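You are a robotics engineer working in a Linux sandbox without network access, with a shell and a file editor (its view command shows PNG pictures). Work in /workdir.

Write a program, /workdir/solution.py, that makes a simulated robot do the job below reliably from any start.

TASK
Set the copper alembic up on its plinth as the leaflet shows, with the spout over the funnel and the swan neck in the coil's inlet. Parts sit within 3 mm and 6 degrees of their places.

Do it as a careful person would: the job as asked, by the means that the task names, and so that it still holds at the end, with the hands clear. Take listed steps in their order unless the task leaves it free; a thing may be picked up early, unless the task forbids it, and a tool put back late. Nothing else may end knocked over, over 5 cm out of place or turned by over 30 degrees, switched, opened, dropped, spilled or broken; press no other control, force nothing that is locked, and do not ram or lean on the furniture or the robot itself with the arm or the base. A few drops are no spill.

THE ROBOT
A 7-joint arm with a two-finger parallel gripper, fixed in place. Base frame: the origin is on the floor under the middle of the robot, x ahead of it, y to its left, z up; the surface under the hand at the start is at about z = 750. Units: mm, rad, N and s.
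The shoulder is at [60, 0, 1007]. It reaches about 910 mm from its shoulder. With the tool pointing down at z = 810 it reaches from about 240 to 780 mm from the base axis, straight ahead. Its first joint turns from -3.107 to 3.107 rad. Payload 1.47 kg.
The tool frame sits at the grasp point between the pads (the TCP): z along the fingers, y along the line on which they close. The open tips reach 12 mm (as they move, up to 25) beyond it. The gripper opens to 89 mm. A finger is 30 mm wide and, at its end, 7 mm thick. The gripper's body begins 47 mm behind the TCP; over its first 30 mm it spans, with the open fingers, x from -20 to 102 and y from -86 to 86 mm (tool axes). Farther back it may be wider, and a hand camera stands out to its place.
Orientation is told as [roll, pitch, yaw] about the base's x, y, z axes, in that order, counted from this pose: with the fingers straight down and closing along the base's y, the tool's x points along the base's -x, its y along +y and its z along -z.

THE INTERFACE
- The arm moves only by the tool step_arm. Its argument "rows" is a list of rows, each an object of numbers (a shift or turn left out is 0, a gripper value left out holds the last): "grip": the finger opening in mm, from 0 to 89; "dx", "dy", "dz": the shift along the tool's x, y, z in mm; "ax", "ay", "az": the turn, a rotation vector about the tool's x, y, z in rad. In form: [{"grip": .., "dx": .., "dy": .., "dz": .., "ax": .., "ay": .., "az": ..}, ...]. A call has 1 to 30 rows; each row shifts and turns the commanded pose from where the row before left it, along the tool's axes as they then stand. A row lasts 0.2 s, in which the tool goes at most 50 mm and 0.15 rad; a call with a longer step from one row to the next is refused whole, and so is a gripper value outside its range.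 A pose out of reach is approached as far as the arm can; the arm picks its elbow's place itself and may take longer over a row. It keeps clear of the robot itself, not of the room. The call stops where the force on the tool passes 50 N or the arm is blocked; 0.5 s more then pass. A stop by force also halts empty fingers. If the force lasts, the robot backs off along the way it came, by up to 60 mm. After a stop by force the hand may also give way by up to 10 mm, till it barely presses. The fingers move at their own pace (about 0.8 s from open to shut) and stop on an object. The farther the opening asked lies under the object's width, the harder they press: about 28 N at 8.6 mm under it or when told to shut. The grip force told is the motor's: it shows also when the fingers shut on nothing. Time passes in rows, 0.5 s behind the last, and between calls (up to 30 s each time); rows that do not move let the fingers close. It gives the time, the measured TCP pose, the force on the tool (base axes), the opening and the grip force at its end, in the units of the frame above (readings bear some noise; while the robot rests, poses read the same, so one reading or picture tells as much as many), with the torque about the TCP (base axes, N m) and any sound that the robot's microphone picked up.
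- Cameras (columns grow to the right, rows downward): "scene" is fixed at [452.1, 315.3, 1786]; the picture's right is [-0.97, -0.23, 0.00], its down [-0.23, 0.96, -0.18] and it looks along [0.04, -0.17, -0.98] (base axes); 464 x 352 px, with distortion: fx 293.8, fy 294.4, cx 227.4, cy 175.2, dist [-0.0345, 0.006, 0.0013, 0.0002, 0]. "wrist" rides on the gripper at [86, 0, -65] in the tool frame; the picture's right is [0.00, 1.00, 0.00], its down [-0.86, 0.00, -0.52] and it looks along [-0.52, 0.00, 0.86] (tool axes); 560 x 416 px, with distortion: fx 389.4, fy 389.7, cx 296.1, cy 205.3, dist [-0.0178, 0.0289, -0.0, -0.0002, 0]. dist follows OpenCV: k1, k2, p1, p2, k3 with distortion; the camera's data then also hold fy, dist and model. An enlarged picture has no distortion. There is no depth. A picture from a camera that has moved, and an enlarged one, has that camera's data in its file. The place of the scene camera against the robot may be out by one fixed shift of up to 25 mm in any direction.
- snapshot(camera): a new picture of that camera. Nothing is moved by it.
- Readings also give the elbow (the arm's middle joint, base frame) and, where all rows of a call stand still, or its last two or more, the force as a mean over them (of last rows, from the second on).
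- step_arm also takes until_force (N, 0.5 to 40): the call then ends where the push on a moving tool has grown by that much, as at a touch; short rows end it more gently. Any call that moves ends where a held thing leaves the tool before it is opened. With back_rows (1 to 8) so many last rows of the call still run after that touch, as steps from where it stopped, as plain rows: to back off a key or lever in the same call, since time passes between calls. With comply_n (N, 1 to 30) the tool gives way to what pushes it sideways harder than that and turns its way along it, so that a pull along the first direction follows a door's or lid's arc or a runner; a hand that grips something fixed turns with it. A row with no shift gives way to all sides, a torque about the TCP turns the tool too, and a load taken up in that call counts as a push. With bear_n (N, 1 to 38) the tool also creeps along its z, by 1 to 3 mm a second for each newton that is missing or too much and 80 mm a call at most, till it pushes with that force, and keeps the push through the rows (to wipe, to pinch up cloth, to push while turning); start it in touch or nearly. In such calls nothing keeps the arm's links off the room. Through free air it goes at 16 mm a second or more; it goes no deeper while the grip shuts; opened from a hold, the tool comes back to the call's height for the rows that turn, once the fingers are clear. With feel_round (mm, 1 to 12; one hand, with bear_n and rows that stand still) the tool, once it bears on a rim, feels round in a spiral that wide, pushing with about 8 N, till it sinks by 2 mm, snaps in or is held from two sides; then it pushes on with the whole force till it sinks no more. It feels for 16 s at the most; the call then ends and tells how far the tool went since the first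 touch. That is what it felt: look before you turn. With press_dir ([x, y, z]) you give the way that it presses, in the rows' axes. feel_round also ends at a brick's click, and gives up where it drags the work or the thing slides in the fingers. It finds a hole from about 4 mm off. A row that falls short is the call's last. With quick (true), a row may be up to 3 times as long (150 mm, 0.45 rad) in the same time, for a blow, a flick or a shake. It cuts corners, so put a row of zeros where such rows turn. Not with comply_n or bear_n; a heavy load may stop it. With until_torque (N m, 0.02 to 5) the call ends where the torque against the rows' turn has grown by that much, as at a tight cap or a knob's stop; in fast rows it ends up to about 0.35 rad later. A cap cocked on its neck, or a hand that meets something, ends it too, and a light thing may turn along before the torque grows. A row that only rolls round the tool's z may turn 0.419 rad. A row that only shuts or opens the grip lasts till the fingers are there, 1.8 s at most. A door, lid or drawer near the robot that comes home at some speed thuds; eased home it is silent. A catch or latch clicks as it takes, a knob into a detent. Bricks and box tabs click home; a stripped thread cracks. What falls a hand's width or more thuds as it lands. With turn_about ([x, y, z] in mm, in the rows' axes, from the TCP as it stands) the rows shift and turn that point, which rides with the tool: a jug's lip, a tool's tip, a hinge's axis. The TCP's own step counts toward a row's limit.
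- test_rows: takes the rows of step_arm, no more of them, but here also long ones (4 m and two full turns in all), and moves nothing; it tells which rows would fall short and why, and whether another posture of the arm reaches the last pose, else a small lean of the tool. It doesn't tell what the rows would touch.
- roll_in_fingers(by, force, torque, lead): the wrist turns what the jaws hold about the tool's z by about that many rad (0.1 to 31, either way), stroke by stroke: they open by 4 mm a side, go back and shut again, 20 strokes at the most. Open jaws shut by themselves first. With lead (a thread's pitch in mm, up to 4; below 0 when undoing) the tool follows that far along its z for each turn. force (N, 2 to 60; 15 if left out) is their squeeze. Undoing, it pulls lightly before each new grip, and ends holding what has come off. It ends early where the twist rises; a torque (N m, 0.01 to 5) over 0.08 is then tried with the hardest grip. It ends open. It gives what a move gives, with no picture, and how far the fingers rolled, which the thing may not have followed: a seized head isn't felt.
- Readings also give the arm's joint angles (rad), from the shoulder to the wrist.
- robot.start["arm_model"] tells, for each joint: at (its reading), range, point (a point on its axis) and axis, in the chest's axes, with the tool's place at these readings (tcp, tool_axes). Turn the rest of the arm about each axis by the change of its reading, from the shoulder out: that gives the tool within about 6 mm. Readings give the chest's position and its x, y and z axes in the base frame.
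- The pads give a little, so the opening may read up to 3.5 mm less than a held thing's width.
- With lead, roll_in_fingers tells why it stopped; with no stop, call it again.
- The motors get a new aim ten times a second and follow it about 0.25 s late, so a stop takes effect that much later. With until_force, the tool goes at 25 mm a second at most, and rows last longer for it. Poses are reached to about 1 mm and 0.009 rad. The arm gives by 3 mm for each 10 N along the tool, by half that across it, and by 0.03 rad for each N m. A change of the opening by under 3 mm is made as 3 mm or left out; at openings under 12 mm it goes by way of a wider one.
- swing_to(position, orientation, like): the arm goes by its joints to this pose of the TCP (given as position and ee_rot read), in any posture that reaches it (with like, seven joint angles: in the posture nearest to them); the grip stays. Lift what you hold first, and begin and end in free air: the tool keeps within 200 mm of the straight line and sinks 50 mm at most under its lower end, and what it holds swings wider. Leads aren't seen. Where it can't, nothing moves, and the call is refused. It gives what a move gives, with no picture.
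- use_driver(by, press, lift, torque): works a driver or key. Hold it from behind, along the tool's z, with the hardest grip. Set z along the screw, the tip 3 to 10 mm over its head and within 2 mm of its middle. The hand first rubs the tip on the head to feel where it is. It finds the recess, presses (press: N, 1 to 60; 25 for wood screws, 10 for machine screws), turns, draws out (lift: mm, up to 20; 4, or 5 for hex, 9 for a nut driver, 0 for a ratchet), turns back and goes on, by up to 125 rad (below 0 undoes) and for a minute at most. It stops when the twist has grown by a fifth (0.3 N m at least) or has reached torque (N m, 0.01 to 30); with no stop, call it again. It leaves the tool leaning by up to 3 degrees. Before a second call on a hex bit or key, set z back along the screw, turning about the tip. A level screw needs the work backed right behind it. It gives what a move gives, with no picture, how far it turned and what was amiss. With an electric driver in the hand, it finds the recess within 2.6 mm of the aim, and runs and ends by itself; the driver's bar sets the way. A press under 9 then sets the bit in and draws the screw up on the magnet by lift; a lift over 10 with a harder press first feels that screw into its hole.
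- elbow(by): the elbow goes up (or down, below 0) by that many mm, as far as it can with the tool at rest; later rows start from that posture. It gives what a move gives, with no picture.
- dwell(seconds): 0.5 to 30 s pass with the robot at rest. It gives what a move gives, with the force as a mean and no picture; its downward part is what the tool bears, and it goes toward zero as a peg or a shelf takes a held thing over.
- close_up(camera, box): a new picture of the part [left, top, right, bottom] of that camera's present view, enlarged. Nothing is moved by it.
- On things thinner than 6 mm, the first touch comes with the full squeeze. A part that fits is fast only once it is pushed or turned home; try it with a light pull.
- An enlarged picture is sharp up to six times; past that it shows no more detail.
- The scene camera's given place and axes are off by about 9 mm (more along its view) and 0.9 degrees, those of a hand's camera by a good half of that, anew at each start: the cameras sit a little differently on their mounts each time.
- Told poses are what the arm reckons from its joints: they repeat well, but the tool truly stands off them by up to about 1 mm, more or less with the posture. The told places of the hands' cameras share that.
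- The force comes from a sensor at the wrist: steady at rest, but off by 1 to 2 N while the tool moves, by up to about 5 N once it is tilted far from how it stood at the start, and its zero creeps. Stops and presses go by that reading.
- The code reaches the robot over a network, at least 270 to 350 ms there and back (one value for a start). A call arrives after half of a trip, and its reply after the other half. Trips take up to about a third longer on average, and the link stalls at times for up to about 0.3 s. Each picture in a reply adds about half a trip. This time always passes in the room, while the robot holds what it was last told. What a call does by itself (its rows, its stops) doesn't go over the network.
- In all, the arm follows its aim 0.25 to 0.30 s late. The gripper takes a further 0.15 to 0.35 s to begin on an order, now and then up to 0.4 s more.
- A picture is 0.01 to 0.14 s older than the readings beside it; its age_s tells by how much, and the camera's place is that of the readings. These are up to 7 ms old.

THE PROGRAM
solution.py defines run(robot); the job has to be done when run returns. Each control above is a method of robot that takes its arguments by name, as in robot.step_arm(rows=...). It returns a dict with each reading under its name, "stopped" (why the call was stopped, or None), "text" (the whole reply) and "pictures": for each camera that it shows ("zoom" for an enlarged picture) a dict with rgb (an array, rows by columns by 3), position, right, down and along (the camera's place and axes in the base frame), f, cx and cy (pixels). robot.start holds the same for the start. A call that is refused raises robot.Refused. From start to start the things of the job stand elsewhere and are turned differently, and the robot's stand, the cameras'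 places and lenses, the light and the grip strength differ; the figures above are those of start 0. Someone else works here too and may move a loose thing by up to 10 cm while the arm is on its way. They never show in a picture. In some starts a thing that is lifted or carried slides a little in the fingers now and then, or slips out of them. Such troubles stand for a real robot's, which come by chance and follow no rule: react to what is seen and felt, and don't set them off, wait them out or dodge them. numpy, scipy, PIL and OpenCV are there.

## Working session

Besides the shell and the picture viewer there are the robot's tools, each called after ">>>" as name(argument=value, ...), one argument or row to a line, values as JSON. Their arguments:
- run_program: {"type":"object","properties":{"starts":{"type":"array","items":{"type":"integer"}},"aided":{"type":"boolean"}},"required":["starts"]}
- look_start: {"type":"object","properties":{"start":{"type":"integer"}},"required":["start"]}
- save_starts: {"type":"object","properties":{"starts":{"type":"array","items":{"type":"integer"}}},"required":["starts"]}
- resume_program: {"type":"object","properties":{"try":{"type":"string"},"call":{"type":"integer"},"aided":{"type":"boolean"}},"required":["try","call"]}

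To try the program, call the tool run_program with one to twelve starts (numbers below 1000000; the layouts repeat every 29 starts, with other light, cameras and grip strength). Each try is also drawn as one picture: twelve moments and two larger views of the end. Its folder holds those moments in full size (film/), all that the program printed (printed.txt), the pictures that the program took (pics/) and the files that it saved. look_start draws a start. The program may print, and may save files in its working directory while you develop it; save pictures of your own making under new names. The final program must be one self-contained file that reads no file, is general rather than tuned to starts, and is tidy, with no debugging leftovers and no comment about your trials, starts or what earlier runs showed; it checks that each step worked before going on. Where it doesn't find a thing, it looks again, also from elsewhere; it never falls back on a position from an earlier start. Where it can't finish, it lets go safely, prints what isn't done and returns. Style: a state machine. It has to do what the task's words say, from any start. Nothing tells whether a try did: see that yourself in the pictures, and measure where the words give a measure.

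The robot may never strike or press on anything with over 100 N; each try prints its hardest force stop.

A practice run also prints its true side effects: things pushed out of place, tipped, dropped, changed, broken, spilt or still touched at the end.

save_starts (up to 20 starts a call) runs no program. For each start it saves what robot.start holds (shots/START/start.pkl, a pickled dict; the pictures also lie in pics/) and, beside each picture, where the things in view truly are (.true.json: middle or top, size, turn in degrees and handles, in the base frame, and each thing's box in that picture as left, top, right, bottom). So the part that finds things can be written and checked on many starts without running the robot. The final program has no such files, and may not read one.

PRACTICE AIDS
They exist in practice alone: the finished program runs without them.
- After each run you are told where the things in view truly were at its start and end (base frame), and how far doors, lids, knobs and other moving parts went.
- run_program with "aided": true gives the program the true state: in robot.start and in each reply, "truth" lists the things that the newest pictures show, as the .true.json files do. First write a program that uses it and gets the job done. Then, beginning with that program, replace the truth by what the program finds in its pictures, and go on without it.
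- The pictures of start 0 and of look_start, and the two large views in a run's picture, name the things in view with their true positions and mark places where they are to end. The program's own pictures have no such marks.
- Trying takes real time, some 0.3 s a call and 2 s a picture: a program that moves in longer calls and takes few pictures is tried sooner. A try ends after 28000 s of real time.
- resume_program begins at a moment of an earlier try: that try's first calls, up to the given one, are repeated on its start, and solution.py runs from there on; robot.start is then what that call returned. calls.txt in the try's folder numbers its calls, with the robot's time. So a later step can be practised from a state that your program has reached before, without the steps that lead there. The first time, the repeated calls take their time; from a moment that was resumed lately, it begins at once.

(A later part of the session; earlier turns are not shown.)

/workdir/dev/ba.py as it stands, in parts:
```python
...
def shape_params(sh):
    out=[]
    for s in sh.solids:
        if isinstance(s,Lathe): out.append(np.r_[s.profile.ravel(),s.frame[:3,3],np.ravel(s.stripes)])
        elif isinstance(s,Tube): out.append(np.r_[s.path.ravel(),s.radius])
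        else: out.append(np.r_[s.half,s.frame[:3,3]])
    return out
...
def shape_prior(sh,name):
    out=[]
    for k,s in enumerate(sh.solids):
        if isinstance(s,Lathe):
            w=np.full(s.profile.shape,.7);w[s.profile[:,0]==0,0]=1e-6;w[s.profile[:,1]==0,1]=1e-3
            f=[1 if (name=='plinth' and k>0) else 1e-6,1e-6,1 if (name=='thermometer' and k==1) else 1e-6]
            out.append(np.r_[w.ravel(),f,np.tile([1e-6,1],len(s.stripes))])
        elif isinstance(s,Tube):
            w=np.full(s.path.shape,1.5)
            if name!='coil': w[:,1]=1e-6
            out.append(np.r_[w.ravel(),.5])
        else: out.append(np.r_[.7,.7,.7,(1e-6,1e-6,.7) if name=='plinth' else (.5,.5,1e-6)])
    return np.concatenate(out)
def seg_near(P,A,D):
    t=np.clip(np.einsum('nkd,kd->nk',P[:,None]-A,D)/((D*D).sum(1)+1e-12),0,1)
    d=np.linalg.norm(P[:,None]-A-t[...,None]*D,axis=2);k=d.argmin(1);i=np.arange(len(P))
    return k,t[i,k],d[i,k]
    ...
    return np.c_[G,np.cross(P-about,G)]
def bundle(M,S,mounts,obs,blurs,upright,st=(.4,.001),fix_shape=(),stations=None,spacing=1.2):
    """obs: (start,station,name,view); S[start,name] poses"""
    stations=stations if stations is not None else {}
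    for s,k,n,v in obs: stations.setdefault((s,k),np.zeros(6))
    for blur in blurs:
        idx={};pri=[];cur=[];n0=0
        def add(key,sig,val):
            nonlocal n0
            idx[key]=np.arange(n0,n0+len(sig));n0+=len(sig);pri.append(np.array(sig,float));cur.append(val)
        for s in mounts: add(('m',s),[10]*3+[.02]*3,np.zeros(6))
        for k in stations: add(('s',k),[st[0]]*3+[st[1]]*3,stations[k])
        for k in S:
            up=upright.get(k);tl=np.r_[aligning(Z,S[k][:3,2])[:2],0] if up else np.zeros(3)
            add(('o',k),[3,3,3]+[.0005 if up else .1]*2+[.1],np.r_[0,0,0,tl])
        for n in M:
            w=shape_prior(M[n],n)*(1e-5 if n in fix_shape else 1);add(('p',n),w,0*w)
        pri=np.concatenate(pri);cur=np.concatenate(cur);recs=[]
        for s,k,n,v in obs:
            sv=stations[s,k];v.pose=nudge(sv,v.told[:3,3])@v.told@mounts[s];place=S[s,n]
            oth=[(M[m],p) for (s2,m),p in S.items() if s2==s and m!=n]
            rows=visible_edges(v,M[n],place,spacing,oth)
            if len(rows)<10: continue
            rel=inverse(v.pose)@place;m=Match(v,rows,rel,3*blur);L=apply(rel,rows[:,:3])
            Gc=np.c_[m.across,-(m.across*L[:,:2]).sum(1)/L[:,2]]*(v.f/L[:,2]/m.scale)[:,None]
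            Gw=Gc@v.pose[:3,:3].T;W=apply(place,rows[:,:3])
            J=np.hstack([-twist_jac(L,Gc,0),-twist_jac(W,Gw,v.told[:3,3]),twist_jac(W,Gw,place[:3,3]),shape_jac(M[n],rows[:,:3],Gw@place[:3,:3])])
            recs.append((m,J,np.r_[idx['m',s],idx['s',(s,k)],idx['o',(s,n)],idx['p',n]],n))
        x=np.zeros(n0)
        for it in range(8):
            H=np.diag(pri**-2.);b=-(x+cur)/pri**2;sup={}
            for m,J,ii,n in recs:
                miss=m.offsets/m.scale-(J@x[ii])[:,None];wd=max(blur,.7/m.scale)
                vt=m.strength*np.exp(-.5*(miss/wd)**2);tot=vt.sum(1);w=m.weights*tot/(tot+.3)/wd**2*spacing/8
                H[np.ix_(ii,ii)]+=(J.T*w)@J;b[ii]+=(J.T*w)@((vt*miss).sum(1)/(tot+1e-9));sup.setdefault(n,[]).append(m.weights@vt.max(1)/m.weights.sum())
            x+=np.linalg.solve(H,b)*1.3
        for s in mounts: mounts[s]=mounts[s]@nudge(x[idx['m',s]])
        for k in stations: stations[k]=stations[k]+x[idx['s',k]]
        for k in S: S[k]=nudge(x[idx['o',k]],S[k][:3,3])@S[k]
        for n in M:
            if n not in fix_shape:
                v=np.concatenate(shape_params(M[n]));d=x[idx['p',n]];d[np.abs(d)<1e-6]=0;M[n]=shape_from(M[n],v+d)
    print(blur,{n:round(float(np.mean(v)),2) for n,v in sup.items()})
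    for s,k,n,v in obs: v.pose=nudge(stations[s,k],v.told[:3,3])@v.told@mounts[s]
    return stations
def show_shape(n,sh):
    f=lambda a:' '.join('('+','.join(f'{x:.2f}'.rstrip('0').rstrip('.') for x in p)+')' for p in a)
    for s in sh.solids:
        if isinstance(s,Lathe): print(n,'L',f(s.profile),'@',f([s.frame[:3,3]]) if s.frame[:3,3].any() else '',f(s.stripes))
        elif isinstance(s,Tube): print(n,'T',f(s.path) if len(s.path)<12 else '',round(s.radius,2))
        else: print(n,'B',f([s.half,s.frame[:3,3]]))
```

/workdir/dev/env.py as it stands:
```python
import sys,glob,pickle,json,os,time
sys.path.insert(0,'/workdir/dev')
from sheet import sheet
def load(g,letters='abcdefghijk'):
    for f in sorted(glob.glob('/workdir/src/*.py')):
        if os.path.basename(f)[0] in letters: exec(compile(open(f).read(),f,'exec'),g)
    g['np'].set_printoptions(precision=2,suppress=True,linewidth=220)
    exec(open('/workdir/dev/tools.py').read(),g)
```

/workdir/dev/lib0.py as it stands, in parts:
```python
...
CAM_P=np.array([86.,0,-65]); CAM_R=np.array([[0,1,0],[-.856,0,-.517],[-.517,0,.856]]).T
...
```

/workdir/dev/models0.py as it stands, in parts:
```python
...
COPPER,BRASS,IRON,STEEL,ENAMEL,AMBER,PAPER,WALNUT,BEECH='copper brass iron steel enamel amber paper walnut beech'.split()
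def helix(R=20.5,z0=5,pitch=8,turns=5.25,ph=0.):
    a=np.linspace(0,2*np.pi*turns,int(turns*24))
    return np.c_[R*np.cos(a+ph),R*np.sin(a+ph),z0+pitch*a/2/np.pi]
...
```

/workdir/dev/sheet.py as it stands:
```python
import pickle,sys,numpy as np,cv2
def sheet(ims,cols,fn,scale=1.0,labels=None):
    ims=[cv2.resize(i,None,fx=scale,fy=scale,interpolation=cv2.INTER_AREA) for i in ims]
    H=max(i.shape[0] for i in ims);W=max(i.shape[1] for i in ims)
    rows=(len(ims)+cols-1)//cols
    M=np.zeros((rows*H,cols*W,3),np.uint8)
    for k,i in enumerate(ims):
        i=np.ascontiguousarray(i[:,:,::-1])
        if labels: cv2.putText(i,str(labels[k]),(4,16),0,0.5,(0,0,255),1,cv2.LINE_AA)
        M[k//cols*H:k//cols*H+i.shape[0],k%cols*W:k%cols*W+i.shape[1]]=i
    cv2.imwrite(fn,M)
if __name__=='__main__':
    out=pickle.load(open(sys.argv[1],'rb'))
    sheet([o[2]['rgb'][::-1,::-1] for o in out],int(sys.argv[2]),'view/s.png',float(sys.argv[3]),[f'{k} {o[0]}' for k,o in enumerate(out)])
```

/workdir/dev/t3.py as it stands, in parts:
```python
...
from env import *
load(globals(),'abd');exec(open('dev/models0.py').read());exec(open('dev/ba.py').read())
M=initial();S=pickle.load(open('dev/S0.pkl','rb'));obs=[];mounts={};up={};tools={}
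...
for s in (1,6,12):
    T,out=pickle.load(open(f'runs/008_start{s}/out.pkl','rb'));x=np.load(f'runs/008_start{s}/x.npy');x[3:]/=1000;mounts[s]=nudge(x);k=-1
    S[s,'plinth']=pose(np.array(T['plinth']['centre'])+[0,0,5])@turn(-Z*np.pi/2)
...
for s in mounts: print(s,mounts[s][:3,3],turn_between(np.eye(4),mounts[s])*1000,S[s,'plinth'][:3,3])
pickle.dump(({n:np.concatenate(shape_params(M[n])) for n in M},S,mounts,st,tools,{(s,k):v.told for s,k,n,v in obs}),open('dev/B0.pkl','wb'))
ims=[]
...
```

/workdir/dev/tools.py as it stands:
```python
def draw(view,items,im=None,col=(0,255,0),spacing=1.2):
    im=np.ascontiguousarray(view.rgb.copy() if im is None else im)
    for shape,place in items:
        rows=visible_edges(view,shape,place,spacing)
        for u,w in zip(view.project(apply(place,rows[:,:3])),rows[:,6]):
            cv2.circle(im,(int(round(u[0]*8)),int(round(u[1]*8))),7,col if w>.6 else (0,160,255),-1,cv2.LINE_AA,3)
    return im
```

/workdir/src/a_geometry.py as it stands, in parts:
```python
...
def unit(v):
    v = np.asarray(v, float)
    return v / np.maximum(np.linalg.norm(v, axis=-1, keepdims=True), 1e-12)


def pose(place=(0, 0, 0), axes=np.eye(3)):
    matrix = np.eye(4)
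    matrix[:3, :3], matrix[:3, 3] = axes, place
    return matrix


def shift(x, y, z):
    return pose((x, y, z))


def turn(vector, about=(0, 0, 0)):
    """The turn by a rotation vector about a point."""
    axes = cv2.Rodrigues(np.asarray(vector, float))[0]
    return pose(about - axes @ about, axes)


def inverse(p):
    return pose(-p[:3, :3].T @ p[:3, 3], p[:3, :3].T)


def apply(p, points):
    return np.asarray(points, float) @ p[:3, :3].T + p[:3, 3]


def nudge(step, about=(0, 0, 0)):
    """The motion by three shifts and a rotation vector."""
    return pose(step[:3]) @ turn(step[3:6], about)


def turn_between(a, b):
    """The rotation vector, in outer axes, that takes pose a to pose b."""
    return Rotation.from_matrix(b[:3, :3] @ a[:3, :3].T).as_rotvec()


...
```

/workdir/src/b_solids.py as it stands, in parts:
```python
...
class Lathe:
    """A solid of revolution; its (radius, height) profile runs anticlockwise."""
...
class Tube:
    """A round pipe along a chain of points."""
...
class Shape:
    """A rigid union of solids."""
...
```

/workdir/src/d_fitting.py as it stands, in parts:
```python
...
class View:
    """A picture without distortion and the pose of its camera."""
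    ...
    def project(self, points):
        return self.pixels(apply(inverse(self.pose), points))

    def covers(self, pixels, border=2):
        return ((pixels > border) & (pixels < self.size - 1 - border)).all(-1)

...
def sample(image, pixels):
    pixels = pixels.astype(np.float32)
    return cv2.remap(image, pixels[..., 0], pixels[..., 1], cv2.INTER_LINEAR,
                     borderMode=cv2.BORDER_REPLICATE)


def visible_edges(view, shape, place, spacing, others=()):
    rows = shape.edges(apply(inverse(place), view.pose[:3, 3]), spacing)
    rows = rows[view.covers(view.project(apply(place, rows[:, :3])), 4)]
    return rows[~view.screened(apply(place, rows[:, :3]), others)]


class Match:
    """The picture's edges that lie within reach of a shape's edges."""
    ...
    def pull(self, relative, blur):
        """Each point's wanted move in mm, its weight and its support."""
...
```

View /workdir/view/s.png

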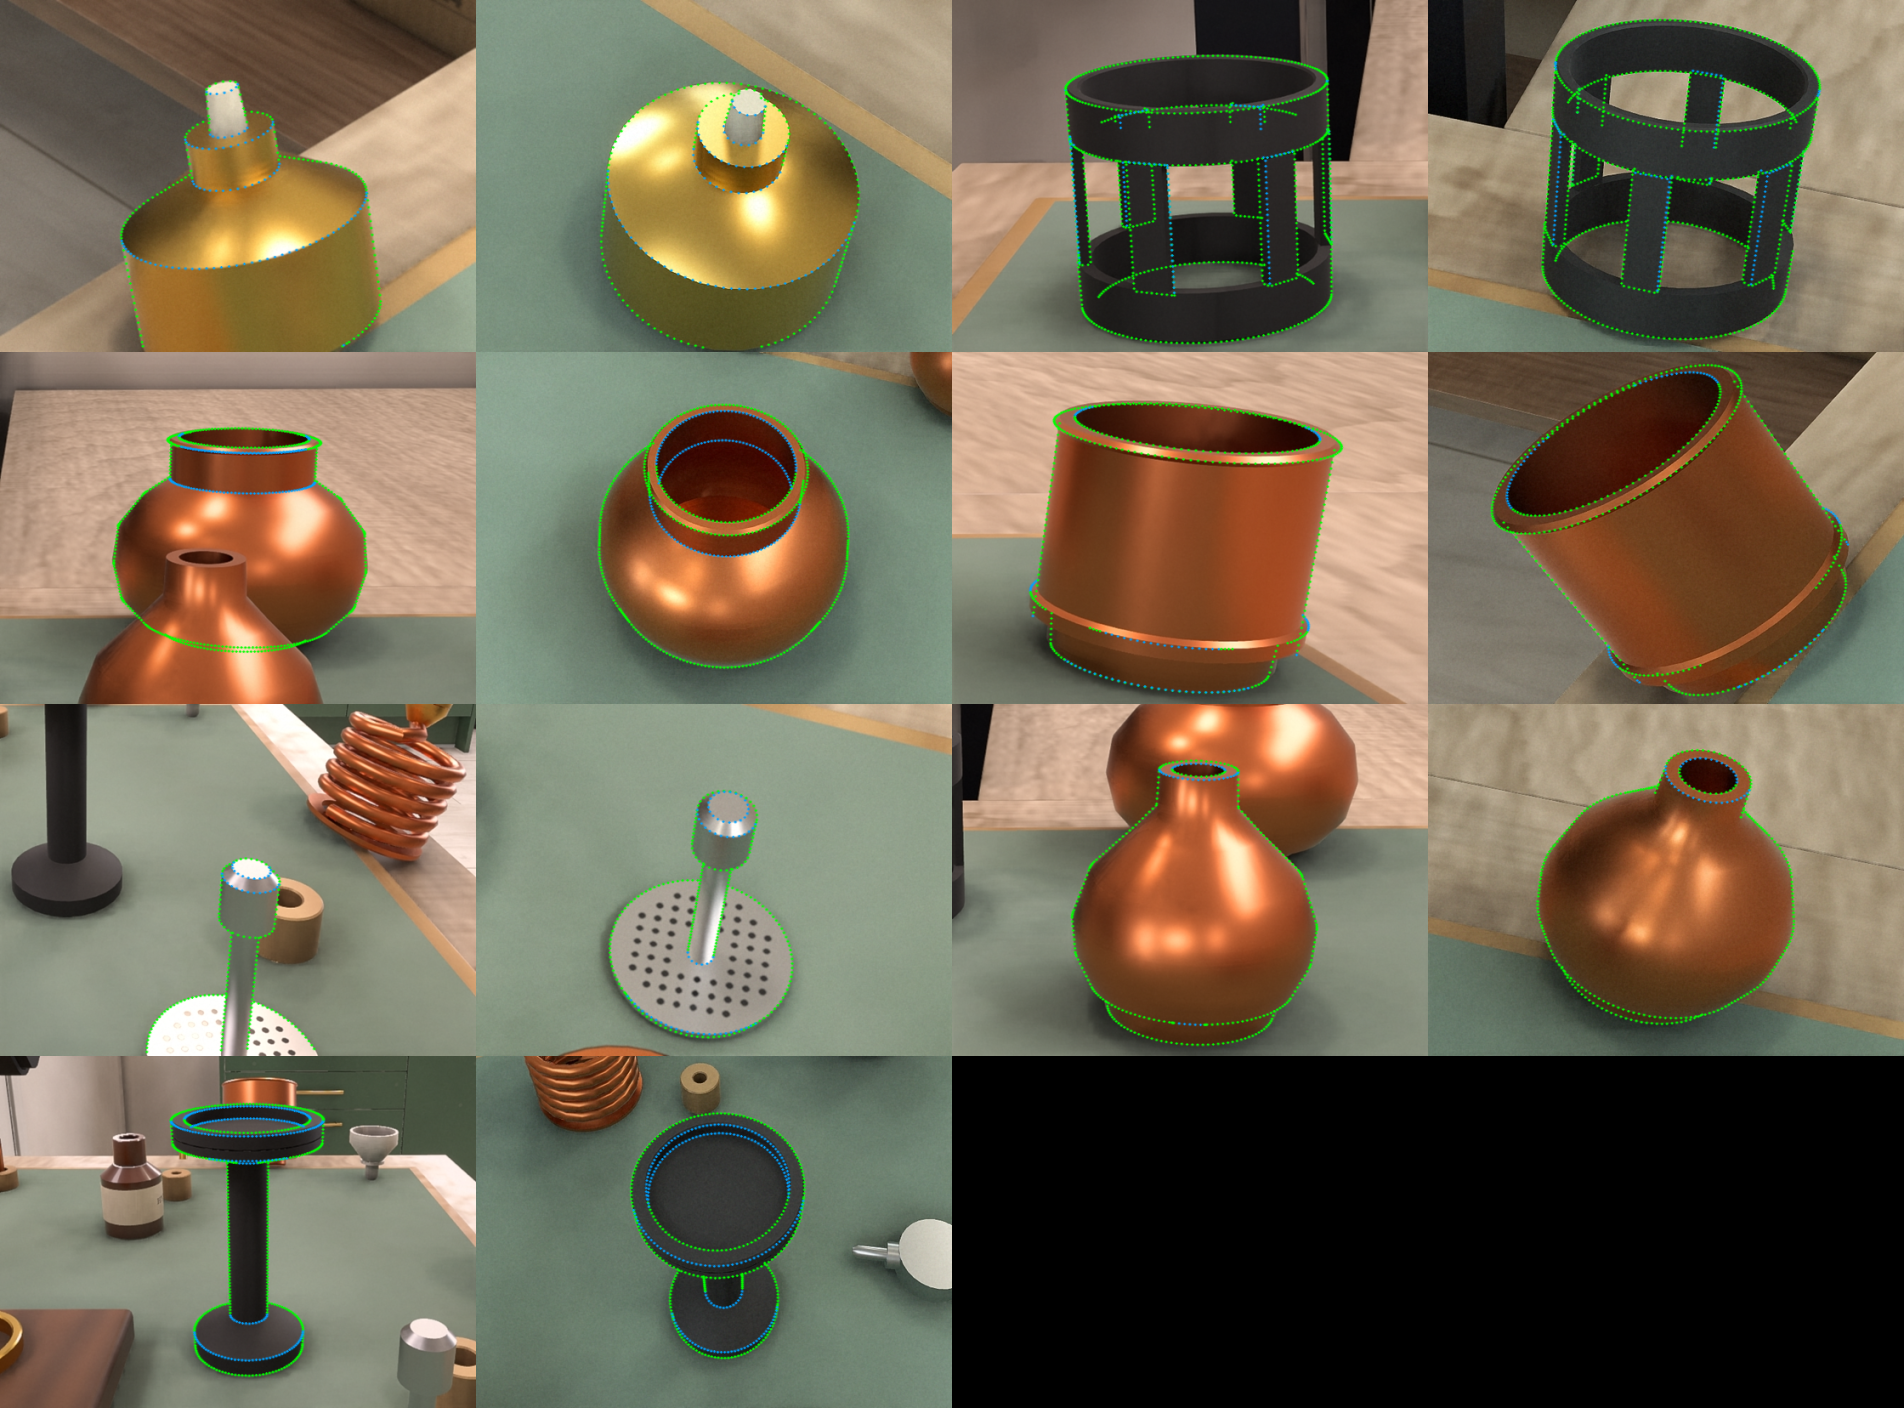

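View /workdir/view/s2.png

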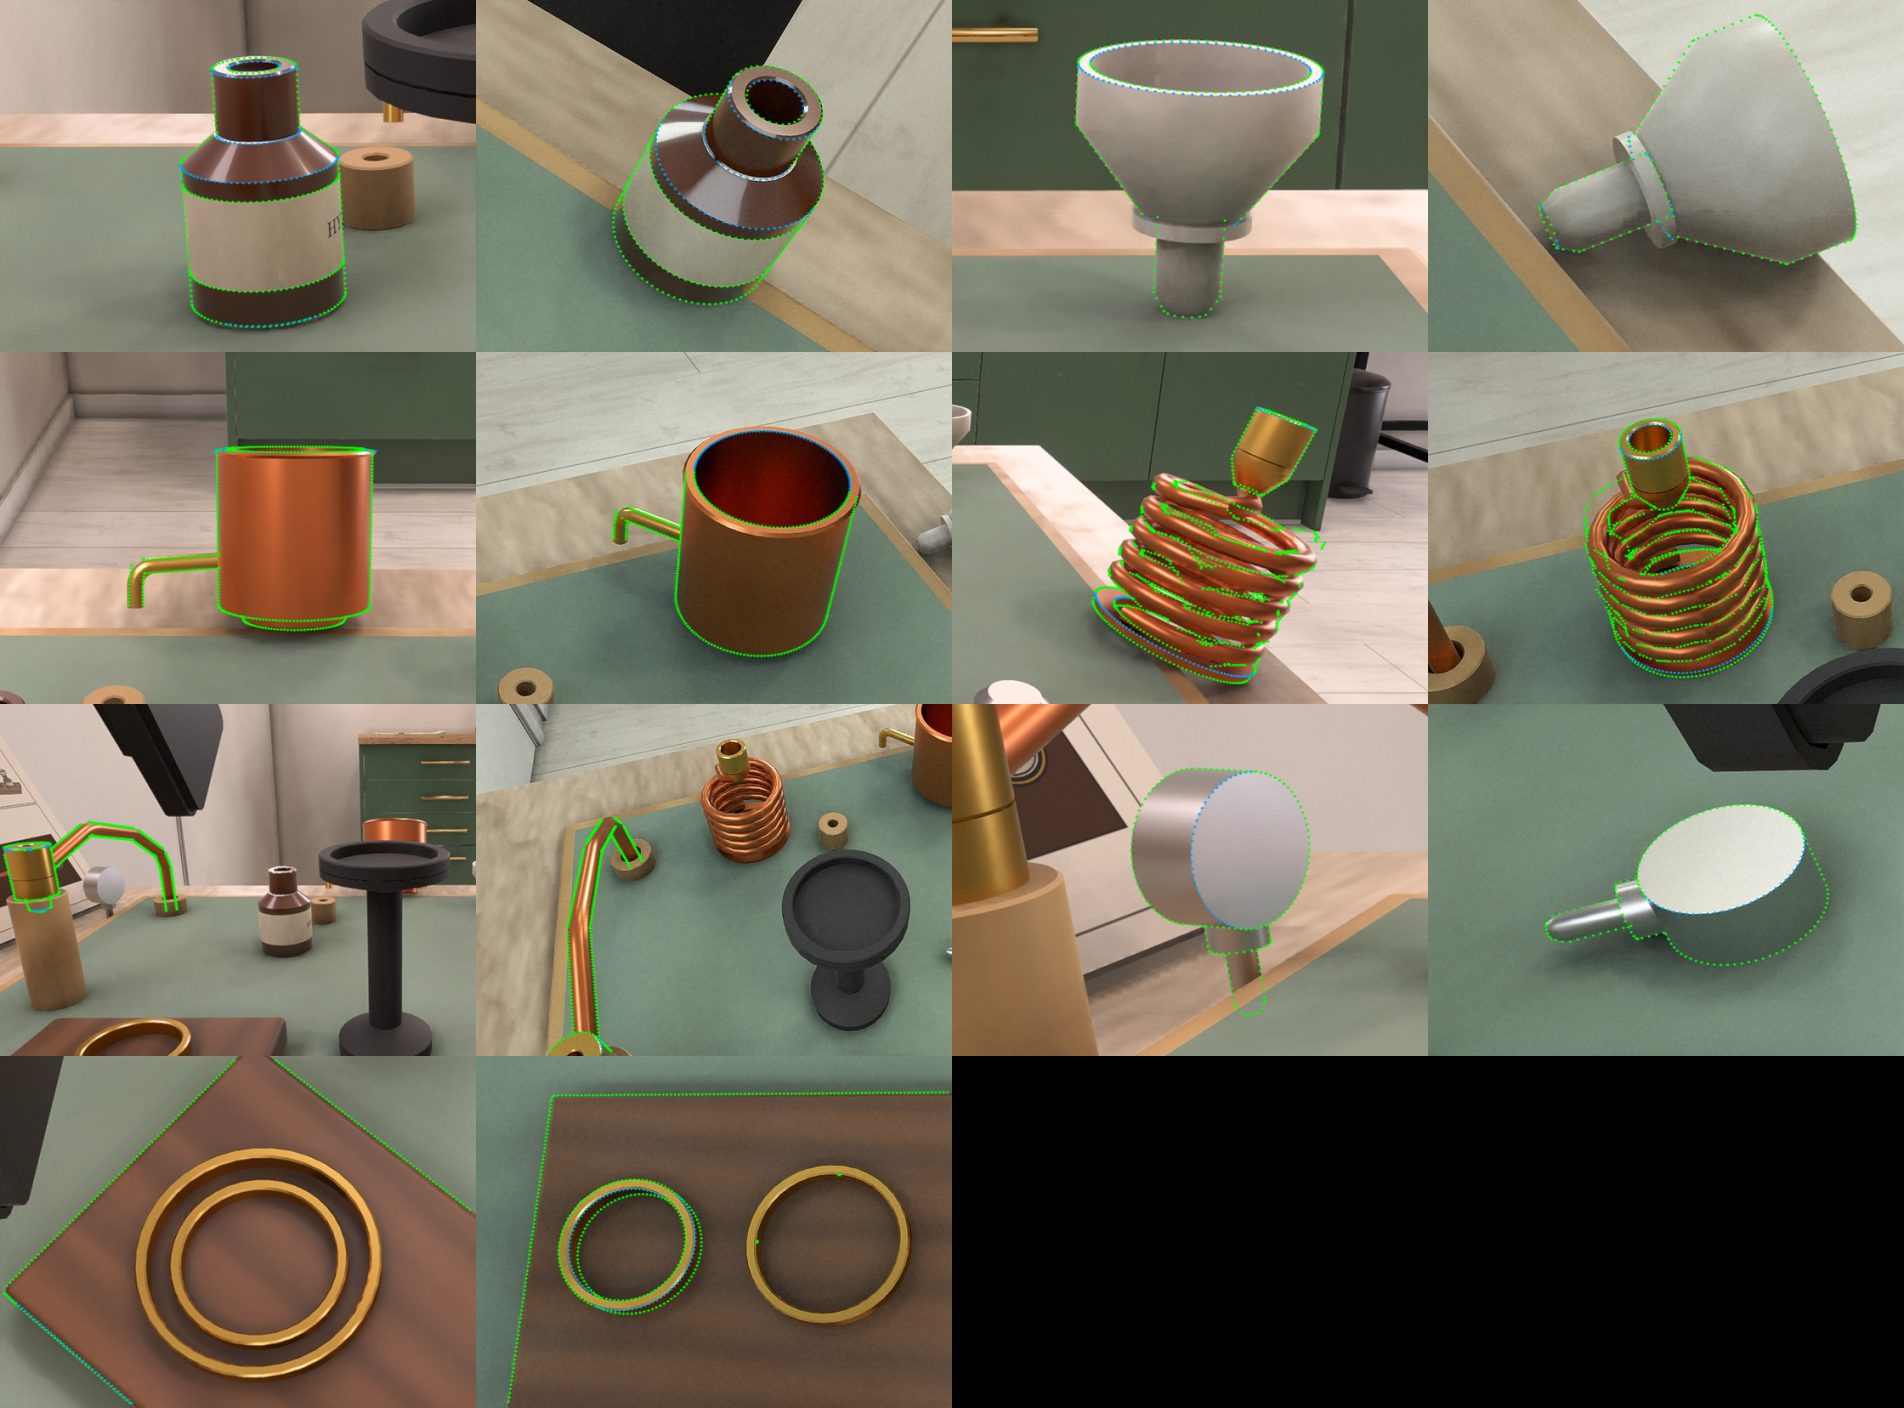

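```bash
cd /workdir; cat > dev/t4.py <<'E'
import sys;sys.path.insert(0,'dev')
from env import *
load(globals(),'abd');exec(open('dev/models0.py').read());exec(open('dev/ba.py').read())
from scipy.optimize import minimize
P,S,mounts,st,tools,told=pickle.load(open('dev/B0.pkl','rb'))
V={};TT={}
for s in (1,6,12):
    T,out=pickle.load(open(f'runs/008_start{s}/out.pkl','rb'));k=-1;TT[s]=T
    for m,t,c in out:
        if m=='fingers': continue
        if m=='full': k+=1
        v=View(c);v.pose=nudge(st[s,k],v.told[:3,3])@v.told@mounts[s];V.setdefault((s,m),[]).append(v)
# coil helix: score by outline support
base=[Lathe([(18,0),(24,0),(24,3),(18,3)],COPPER),Lathe([(0,51),(4,51),(8,58),(8,74),(5.5,74),(5.5,63),(0,63)],BRASS)]
def pl(s):
    p=S[s,'coil'];yaw=np.arctan2(p[1,0],p[0,0]);return p@turn(Z*(np.radians(TT[s]['coil']['yaw'])-yaw))
res=[]
for hand in (1,-1):
  for ph in np.arange(0,6.28,.52):
    for pitch in (7.5,8,8.5):
        h=helix(20.7,5,pitch,5,ph);h[:,1]*=hand;sh=Shape(Tube(h,3,COPPER));sc=0
        for s in (1,6,12):
            for v in V[s,'coil'][:2]:
                rows=visible_edges(v,sh,pl(s),3);rel=inverse(v.pose)@pl(s);m=Match(v,rows,rel,2);sc+=m.pull(rel,.4)[2].mean()/6
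        res.append((round(sc,3),hand,round(np.degrees(ph)),pitch))
print(sorted(res)[::-1][:8])
# ortho view of board from start 12
ims=[]
for s in (12,):
  B=pose(S[s,'plinth'][:3,3]*[1,1,0]+[0,0,759])@turn(-Z*np.pi/2)
  U,W=np.meshgrid(np.arange(-400,400,.5),np.arange(150,-240,-.5));Xw=apply(B,np.stack([U,W,0*U],-1));acc=np.zeros(U.shape+(3,));ws=np.zeros(U.shape)+1e-9
  for v in V[s,'full']:
    u=v.project(Xw);d=unit(v.pose[:3,3]-Xw);w=v.covers(u)*(apply(inverse(v.pose),Xw)[...,2]>0)*d[...,2]**12*((u[...,1]<255)|(abs(u[...,0]-290)<120));acc+=sample(v.rgb,u)*w[...,None];ws+=w
  im=(acc/ws[...,None]).astype(np.uint8)
  for a in range(-400,400,50): cv2.line(im,((a+400)*2,0),((a+400)*2,999),(255,255,0),1);cv2.putText(im,str(a),((a+400)*2,12),0,.4,(255,0,0),1)
  for a in range(-200,150,50): cv2.line(im,(0,(150-a)*2),(9999,(150-a)*2),(255,255,0),1);cv2.putText(im,str(a),(0,(150-a)*2),0,.4,(255,0,0),1)
  ims.append(im)
sheet(ims,1,'view/s.png',.8)
# which told pose is nearer to the fitted one
from lib0 import CAM_P,CAM_R
for s in (1,6,12):
    A=[];Bb=[]
    for k in range(16):
        if (s,k) not in st: continue
        p,R=tools[s,k][:2];t=told[s,k];f=nudge(st[s,k],t[:3,3])@t;c=pose(p,R)@pose(CAM_P,Rotation.from_matrix(CAM_R).as_matrix())
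        A.append(np.r_[f[:3,3]-t[:3,3],1000*turn_between(t,f)]);Bb.append(np.r_[f[:3,3]-c[:3,3],1000*turn_between(c,f)])
    print(s,'vs cam',np.std(A,0),'vs tool',np.mean(Bb,0),np.std(Bb,0))
E
python3 dev/t4.py
```

```text
[(np.float64(0.473), 1, 328, 7.5), (np.float64(0.473), 1, 30, 8), (np.float64(0.469), 1, 298, 7.5), (np.float64(0.459), 1, 358, 7.5), (np.float64(0.457), 1, 0, 7.5), (np.float64(0.437), 1, 30, 7.5), (np.float64(0.427), 1, 60, 8), (np.float64(0.42), 1, 89, 8)]
1 vs cam [0.15 0.17 0.19 0.39 0.44 0.41] vs tool [-0.42 -1.2  -0.01 -1.04  0.18 -0.41] [0.22 0.28 0.24 0.6  0.61 0.8 ]
6 vs cam [0.2  0.16 0.15 0.37 0.42 0.38] vs tool [ 1.06  0.64 -0.09 -0.03 -0.21 -0.78] [0.23 0.3  0.16 0.84 0.7  0.76]
12 vs cam [0.18 0.2  0.31 0.67 0.4  0.26] vs tool [ 0.06  0.92 -0.09 -0.44  0.51  1.51] [0.2  0.33 0.33 0.82 0.48 0.52]
```

View /workdir/view/s.png

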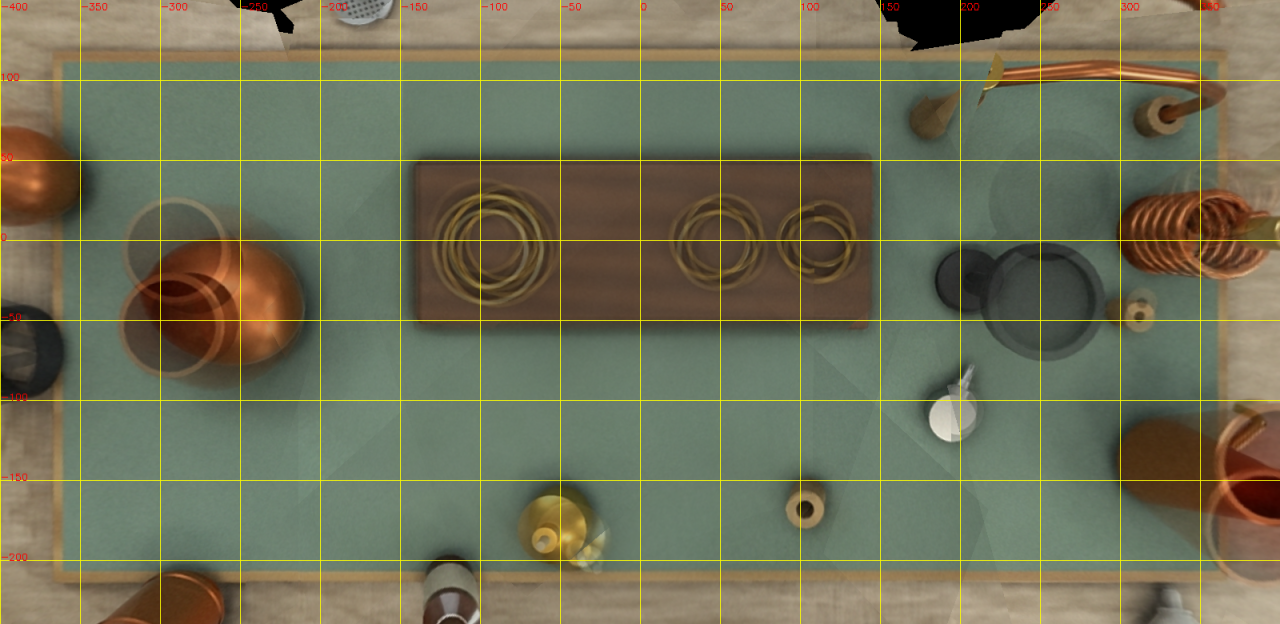

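```bash
cd /workdir
python3 - <<'E'
s=open('/workdir/dev/ba.py').read()
s=s.replace("def seg_near","""def shape_basis(sh,name):
    w=shape_prior(sh,name);v=np.concatenate(shape_params(sh));cols=[];k=0;groups={}
    for j,(s,p) in enumerate(zip(sh.solids,shape_params(sh))):
        n=0
        if isinstance(s,Lathe):
            n=s.profile.size
            for i in range(n):
                if w[k+i]>.01: groups.setdefault((j,i%2,round(p[i],5)),[]).append(k+i)
        elif isinstance(s,Tube) and len(s.path)>30:
            m=len(s.path)-3;n=3*m;a=np.unwrap(np.arctan2(s.path[:m,1],s.path[:m,0]))
            for b in (np.c_[np.cos(a),np.sin(a),0*a],np.c_[0*a,0*a,0*a+1],np.c_[0*a,0*a,a/15]):
                c=np.zeros(len(v));c[k:k+n]=b.ravel();cols.append(c)
        elif isinstance(s,Box) and name=='ring':
            n=6
            for i in (0,1): groups.setdefault(('leg',i),[]).append(k+i)
        for i in range(n,len(p)):
            if w[k+i]>.01: groups[(j,'f',i)]=[k+i]
        k+=len(p)
    for g in groups.values(): c=np.zeros(len(v));c[g]=1;cols.append(c)
    return np.array(cols).T
def seg_near""")
s=s.replace("w=shape_prior(M[n],n)*(1e-5 if n in fix_shape else 1);add(('p',n),w,0*w)","BAS[n]=shape_basis(M[n],n);w=np.ones(BAS[n].shape[1])*(1e-5 if n in fix_shape else SP);add(('p',n),w,0*w)")
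s=s.replace("Gw@place[:3,:3])])","Gw@place[:3,:3])@BAS[n]])").replace("d=x[idx['p',n]];","d=BAS[n]@x[idx['p',n]];").replace("def bundle(","BAS={};SP=.12\ndef bundle(")
open('/workdir/dev/ba.py','w').write(s)
E
cat > dev/models1.py <<'E'
COPPER,BRASS,IRON,STEEL,ENAMEL,AMBER,PAPER,WALNUT,BEECH='copper brass iron steel enamel amber paper walnut beech'.split()
def hoop(a,b,z0,z1,c=.6): return [(a,z0),(b,z0),(b,z1-c),(b-c,z1),(a+c,z1),(a,z1-c)]
def coilpath(R=20.7,z0=5.5,pitch=7.6,turns=5.07):
    a=np.linspace(0,2*np.pi*turns,int(turns*24))
    return np.r_[np.c_[R*np.cos(a),R*np.sin(a),z0+pitch*a/2/np.pi],[(8,8,46.5),(1,1,48),(0,0,52)]]
def initial():
  return dict(
  burner=Shape(Lathe([(0,0),(18.3,0),(19.9,1.6),(19.9,20),(7,27),(7,34),(3,34),(2.5,41),(0,41)],BRASS)),
  ring=Shape(Lathe([(26,0),(28.3,0),(28.9,.7),(28.9,11.4),(28.3,12),(26,12)],IRON),Lathe([(26,40),(28.3,40),(28.9,40.6),(28.9,51.4),(28.3,52),(26.6,52),(26,51.4)],IRON),*[Box((26.2,-4,12),(28.8,4,40),IRON,turn(Z*k*np.pi/3)) for k in range(6)]),
  boiler=Shape(Lathe([(0,0),(23.8,0),(25.3,1.5),(25.3,5),(32.5,5),(39.8,13),(42.6,24),(41,36.5),(33.2,47),(23.9,53),(23.9,65),(25,66),(23.9,67),(21.3,67),(21.3,52),(0,52)],COPPER)),
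  column=Shape(Lathe([(18,0),(19.3,0),(20.7,1.4),(20.7,6),(24.3,6),(25,6.7),(25,10),(23.9,11),(23.9,46),(25,47),(23.9,48),(21.3,48),(21.3,9),(18,9)],COPPER)),
  sieve=Shape(Lathe([(0,0),(19.5,0),(20.6,1.2),(20.6,3),(2.95,3),(2.95,42),(6,42),(6,53),(4,55),(0,55)],STEEL)),
  helmet=Shape(Lathe([(17,0),(19.5,0),(20.7,1.3),(20.7,6),(23.9,6),(28,14),(28.9,23.4),(25,34.8),(15.9,44),(9.4,51),(9,60),(6.05,60),(6.05,42),(17,25)],COPPER)),
  pedestal=Shape(Lathe([(0,0),(19,0),(19.9,1),(19.9,6),(6.9,12),(6.9,72),(24.9,78),(24.9,85.3),(24.2,86),(21.4,86),(20.7,85.3),(20.7,81),(0,81)],IRON)),
  phial=Shape(Lathe([(0,0),(14.6,0),(15.95,1.4),(15.95,32),(8.46,38),(8.46,51.3),(7.7,52),(5.8,52),(5.1,51.3),(5.1,35),(0,35)],AMBER,stripes=[(16,8.9),(16,28)])),
  funnel=Shape(Lathe([(0,0),(3,0),(4.47,2),(4.47,12),(8,12),(8,14),(7,14),(16,26),(16,34),(14.4,34),(14.4,27),(4,14.5),(0,14.5)],ENAMEL)),
  bucket=Shape(Lathe([(0,0),(18.7,0),(20,1.3),(20,5),(27.7,5),(27.7,60),(28.6,61),(27.7,62),(25.15,62),(25.15,8),(0,8)],COPPER),Tube([(27,0,21.4),(52,0,20),(56,0,18.5),(58,0,14),(58,0,5)],2.45,BRASS)),
  coil=Shape(Lathe([(18,0),(23,0),(24,1),(24,3),(18,3)],COPPER),Lathe([(0,52),(4,52),(7.95,59),(7.95,73.3),(7.3,74),(5.9,74),(5.2,73.3),(5.2,62),(0,62)],BRASS),Tube(coilpath(),3,COPPER)),
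  pipe=Shape(Lathe([(0,45),(4,45),(5.4,47),(5.4,56),(9,56),(9,77.3),(8.3,78),(3.8,78),(3.1,77.3),(3.1,64),(0,64)],BRASS),Tube([(8,0,66.6),(50,0,78.3),(100,0,66.5),(132,0,48),(140,0,35),(140,0,0)],3.85,COPPER)),
  thermometer=Shape(Lathe([(0,0),(1.4,0),(2.48,1.9),(2.48,13),(5,13),(5,19),(0,19)],STEEL),Lathe([(0,-6),(13.95,-6),(13.95,6),(0,6)],STEEL,shift(0,0,31)@turn(X*np.pi/2))),
  plinth=Shape(Box((-139.5,-49.6,-13),(139.5,49.6,0),WALNUT),*[Lathe(hoop(r,r+2.8,0,6),BRASS,shift(x,0,0)) for x,r in((-90,20.7),(-90,29.7),(50,20.7),(108,16.7))]),
  holders=Shape(*[Lathe([(0,0),(b,0),(b,h-.6),(b-.6,h),(a,h),(a,1),(0,1)],BEECH,shift(x,y,-14)) for x,y,a,b,h in((103,-160,5.5,12,14),(300,-45,3.5,9.5,15),(180,75,6.5,12,56),(320,75,5.5,11,10))]),
  )
E
sed -i "s/f=\[1 if (name=='plinth' and k>0) else 1e-6,1e-6,/f=[1 if (name=='plinth' and k>0 or name=='holders') else 1e-6,1 if name=='holders' else 1e-6,/" dev/ba.py
cat > dev/t3.py <<'E'
import sys;sys.path.insert(0,'dev')
from env import *
load(globals(),'abd');exec(open('dev/models1.py').read());exec(open('dev/ba.py').read())
M=initial();P,S,mounts,st,tools,told=pickle.load(open('dev/B0.pkl','rb'));obs=[];up={}
for s in (1,6,12):
    T,out=pickle.load(open(f'runs/008_start{s}/out.pkl','rb'));k=-1
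    S[s,'plinth'][2,3]+=1.0;S[s,'holders']=S[s,'plinth'].copy();S[s,'pipe']=S[s,'plinth']@shift(180,75,-14)
    p=S[s,'coil'];yaw=np.arctan2(p[1,0],p[0,0]);S[s,'coil']=p@turn(Z*(np.radians(T['coil']['yaw'])-yaw))
    for m,t,c in out:
        if m=='fingers': continue
        if m=='full':
            k+=1;v=View(c)
            for n in M:
                if (s,n) in S and n in('plinth','pipe','ring','boiler','pedestal','bucket','column','holders'): obs.append((s,k,n,v))
        else:
            v=View(c);obs.append((s,k,'plinth' if m=='rings' else m,v))
            if m in('pipe','phial','coil','pedestal','sieve'): obs.append((s,k,'holders',v))
    for n in M: up[s,n]=n=='holders' or T[n]['tilt']==0
t0=time.time();SP=1.5
bundle(M,S,mounts,[o for o in obs if o[2]=='holders'],[2,1.5,1,.7],up,st=(.1,.0003),stations=dict(st),fix_shape=[n for n in M if n!='holders']) if 0 else None
SP=.5;st=bundle(M,S,mounts,obs,[1.5,1,.7],up,st=(.2,.0005),stations=st,fix_shape=[n for n in M if n not in('holders','coil')])
SP=.15;st=bundle(M,S,mounts,obs,[.5,.35,.25,.2,.15],up,st=(.25,.0006),stations=st)
for n in M: show_shape(n,Shape(*M[n].solids[:3]) if n=='ring' else M[n])
p=M['coil'].solids[2].path;print(p[0],p[24],p[-4:])
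for s in mounts: print(s,mounts[s][:3,3],turn_between(np.eye(4),mounts[s])*1000,S[s,'plinth'][:3,3],(inverse(S[s,'plinth'])@S[s,'holders'])[:3,3],(inverse(S[s,'plinth'])@S[s,'pipe'])[:3,3])
print({n:np.round([S[s,n][2,3] for s in mounts if up[s,n] and (s,n) in S],1).tolist() for n in M})
pickle.dump(({n:np.concatenate(shape_params(M[n])) for n in M},S,mounts,st,tools,told),open('dev/B1.pkl','wb'))
ims=[]
for n,j in (('coil',0),('coil',-1),('coil',-2),('plinth',3),('pipe',-1),('pipe',0)):
    L=[(s,v) for s,k,m,v in obs if m==n and v.f>500];s,v=L[j]
    ims.append(draw(v,[(M[n],S[s,n]),(M['holders'],S[s,'holders'])])[::-1,::-1])
sheet(ims,3,'view/s.png',.9)
E
python3 dev/t3.py
```

```text
0.7 {'boiler': 0.66, 'column': 0.58, 'plinth': 0.77, 'holders': 0.71, 'ring': 0.59, 'pedestal': 0.73, 'pipe': 0.7, 'helmet': 0.82, 'bucket': 0.7, 'sieve': 0.83, 'phial': 0.83, 'funnel': 0.85, 'coil': 0.74, 'thermometer': 0.67, 'burner': 0.82}
0.15 {'boiler': 0.6, 'column': 0.56, 'plinth': 0.64, 'holders': 0.64, 'ring': 0.55, 'pedestal': 0.72, 'pipe': 0.72, 'helmet': 0.71, 'bucket': 0.62, 'sieve': 0.71, 'phial': 0.69, 'funnel': 0.8, 'coil': 0.5, 'thermometer': 0.62, 'burner': 0.75}
burner L (0,0) (18.3,0) (19.91,1.22) (19.91,20.06) (6.99,27.07) (6.99,34.11) (3,34.11) (2.51,41.13) (0,41.13) @  
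ring L (25.93,0) (28.11,0) (28.95,0.94) (28.95,11.93) (28.11,11.96) (25.93,11.96) @  
ring L (25.88,40.27) (28.95,40.27) (28.94,40.5) (28.94,51.44) (28.95,51.64) (25.88,51.64) (25.88,51.44) @  
ring B (1.24,3.99,14) (27.5,0,26)
boiler L (0,0) (23.73,0) (25.61,0.93) (25.61,4.78) (32.73,4.78) (39.81,12.72) (42.4,24.01) (41.08,36.45) (33.11,46.85) (23.96,53.21) (23.96,65.22) (24.94,66.09) (23.96,67.17) (21.3,67.17) (21.3,52.21) (0,52.21) @  
column L (18.28,0) (20.11,0) (20.13,0.06) (20.13,7.43) (23.89,7.43) (24.97,7.74) (24.97,10.38) (23.97,11.57) (23.97,45.87) (24.97,46.76) (23.97,47.84) (21.33,47.84) (21.33,9.96) (18.28,9.96) @  
sieve L (0,0) (19.55,0) (20.68,1.17) (20.68,2.95) (2.95,2.95) (2.95,42) (5.99,42) (5.99,53) (4,55.06) (0,55.06) @  
helmet L (17,0) (19.83,0) (20.72,0.92) (20.72,6.73) (23.93,6.73) (27.89,14.34) (28.97,23.3) (25.02,34.78) (15.85,43.96) (9.44,51) (9,59.95) (6.07,59.95) (6.07,42) (17,25) @  
pedestal L (0,0) (19.05,0) (19.9,0.91) (19.9,6.7) (6.83,12.75) (6.83,71.74) (24.83,77.87) (24.83,85.44) (24.92,85.37) (20.63,85.37) (20.6,85.44) (20.6,80.9) (0,80.9) @  
phial L (0,0) (14.3,0) (16.03,1.23) (16.03,31.96) (8.47,37.76) (8.47,51.46) (8,52.01) (5.58,52.01) (5.26,51.46) (5.26,35) (0,35) @  (16,8.77) (16,27.92)
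funnel L (0,0) (3.04,0) (4.48,2.2) (4.48,11.95) (8.01,11.95) (8.01,14.04) (7.05,14.04) (16.03,26) (16.03,34.02) (14.41,34.02) (14.41,27) (4.04,14.49) (0,14.49) @  
bucket L (0,0) (18.74,0) (20.13,0.74) (20.13,5.24) (27.83,5.24) (27.83,60.69) (28.89,60.89) (27.83,61.97) (25.18,61.97) (25.18,7.99) (0,7.99) @  
bucket T (27.02,0,21.76) (51.99,0,19.99) (55.91,0,18.49) (57.95,0,13.93) (58.06,0,4.99) 2.75
coil L (18.35,0) (23.07,0) (24.35,0.87) (24.35,3.03) (18.35,3.03) @  
coil L (0,51.31) (4.22,51.31) (7.96,58.48) (7.96,73.9) (7.12,73.86) (6.01,73.86) (5.47,73.9) (5.47,62) (0,62) @  
coil T  2.8
pipe L (0,45) (4,45) (5.44,47) (5.44,54.68) (9.05,54.68) (9.05,77.79) (8.98,78.59) (3.58,78.59) (3.11,77.79) (3.11,64) (0,64) @  
pipe T (7.97,0,66.69) (50.05,0,78.39) (99.88,0,66.6) (132.32,0,47.71) (139.83,0,35.25) (139.93,0,-0) 3.78
thermometer L (0,0) (1.38,0) (2.48,1.92) (2.48,12.96) (5,12.96) (5,19) (0,19) @  
thermometer L (0,-6.03) (13.96,-6.03) (13.96,6.05) (0,6.05) @ (0,0,30.96) 
plinth B (139.53,49.61,5.34) (0,0,-6.72)
plinth L (20.79,0) (23.19,0) (23.19,5.1) (23.58,4.91) (20.86,4.91) (20.79,5.1) @ (-89.92,0,0) 
plinth L (29.79,0) (32.33,0) (32.33,5.93) (32.52,5.85) (29.67,5.85) (29.79,5.93) @ (-89.97,0,0) 
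plinth L (20.79,0) (23.33,0) (23.33,6.02) (23.63,5.8) (20.82,5.8) (20.79,6.02) @ (49.93,0,0) 
plinth L (16.84,0) (19.33,0) (19.33,5.91) (19.61,5.73) (16.64,5.73) (16.84,5.91) @ (107.86,0,0) 
holders L (0,0) (11.01,0) (11.01,14.3) (11.06,15.67) (4.98,15.67) (4.98,0.84) (0,0.84) @ (103.92,-159.46,-14) 
holders L (0,0) (8.85,0) (8.85,15.15) (9.04,15.63) (2.92,15.63) (2.92,1) (0,1) @ (299.41,-45.29,-14) 
holders L (0,0) (11.98,0) (11.98,55.34) (11.65,55.84) (8.63,55.84) (8.63,1) (0,1) @ (179.88,75.07,-14) 
holders L (0,0) (11.36,0) (11.36,11.16) (11.6,11.58) (5.49,11.58) (5.49,1) (0,1) @ (319.83,74.62,-14) 
[21.46  0.    5.91] [21.38  1.89 13.64] [[19.42  9.14 44.55]
 [ 8.1   7.99 46.91]
 [ 1.16  1.15 48.64]
 [ 0.04  0.06 52.03]]
1 [ 3.48  4.52 -8.99] [ 2.75 -1.27  1.59] [553.18  -1.37 773.4 ] [ 0.38 -0.84  0.08] [179.94  75.01 -12.61]
6 [ 0.7   3.11 -2.91] [-3.44 -1.81 -4.93] [604.56 -48.93 773.55] [ 0.31 -0.93 -0.06] [179.95  75.06 -12.66]
12 [ 1.88  0.71 -1.53] [-2.26  3.06  7.95] [603.69   1.17 773.54] [ 0.3  -0.8   0.04] [179.77  74.89 -12.63]
{'burner': [759.7], 'ring': [758.9, 759.1], 'boiler': [758.7, 759.2, 759.2], 'column': [759.2, 759.5], 'sieve': [759.6, 759.2], 'helmet': [759.2, 759.2], 'pedestal': [759.8, 759.8, 759.8], 'phial': [759.6, 759.7, 759.7], 'funnel': [759.6, 759.5], 'bucket': [759.6, 759.6], 'coil': [759.4], 'pipe': [760.9, 760.9, 761.0], 'thermometer': [750.6], 'plinth': [773.4, 773.5, 773.5], 'holders': [773.5, 773.5, 773.6]}
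```

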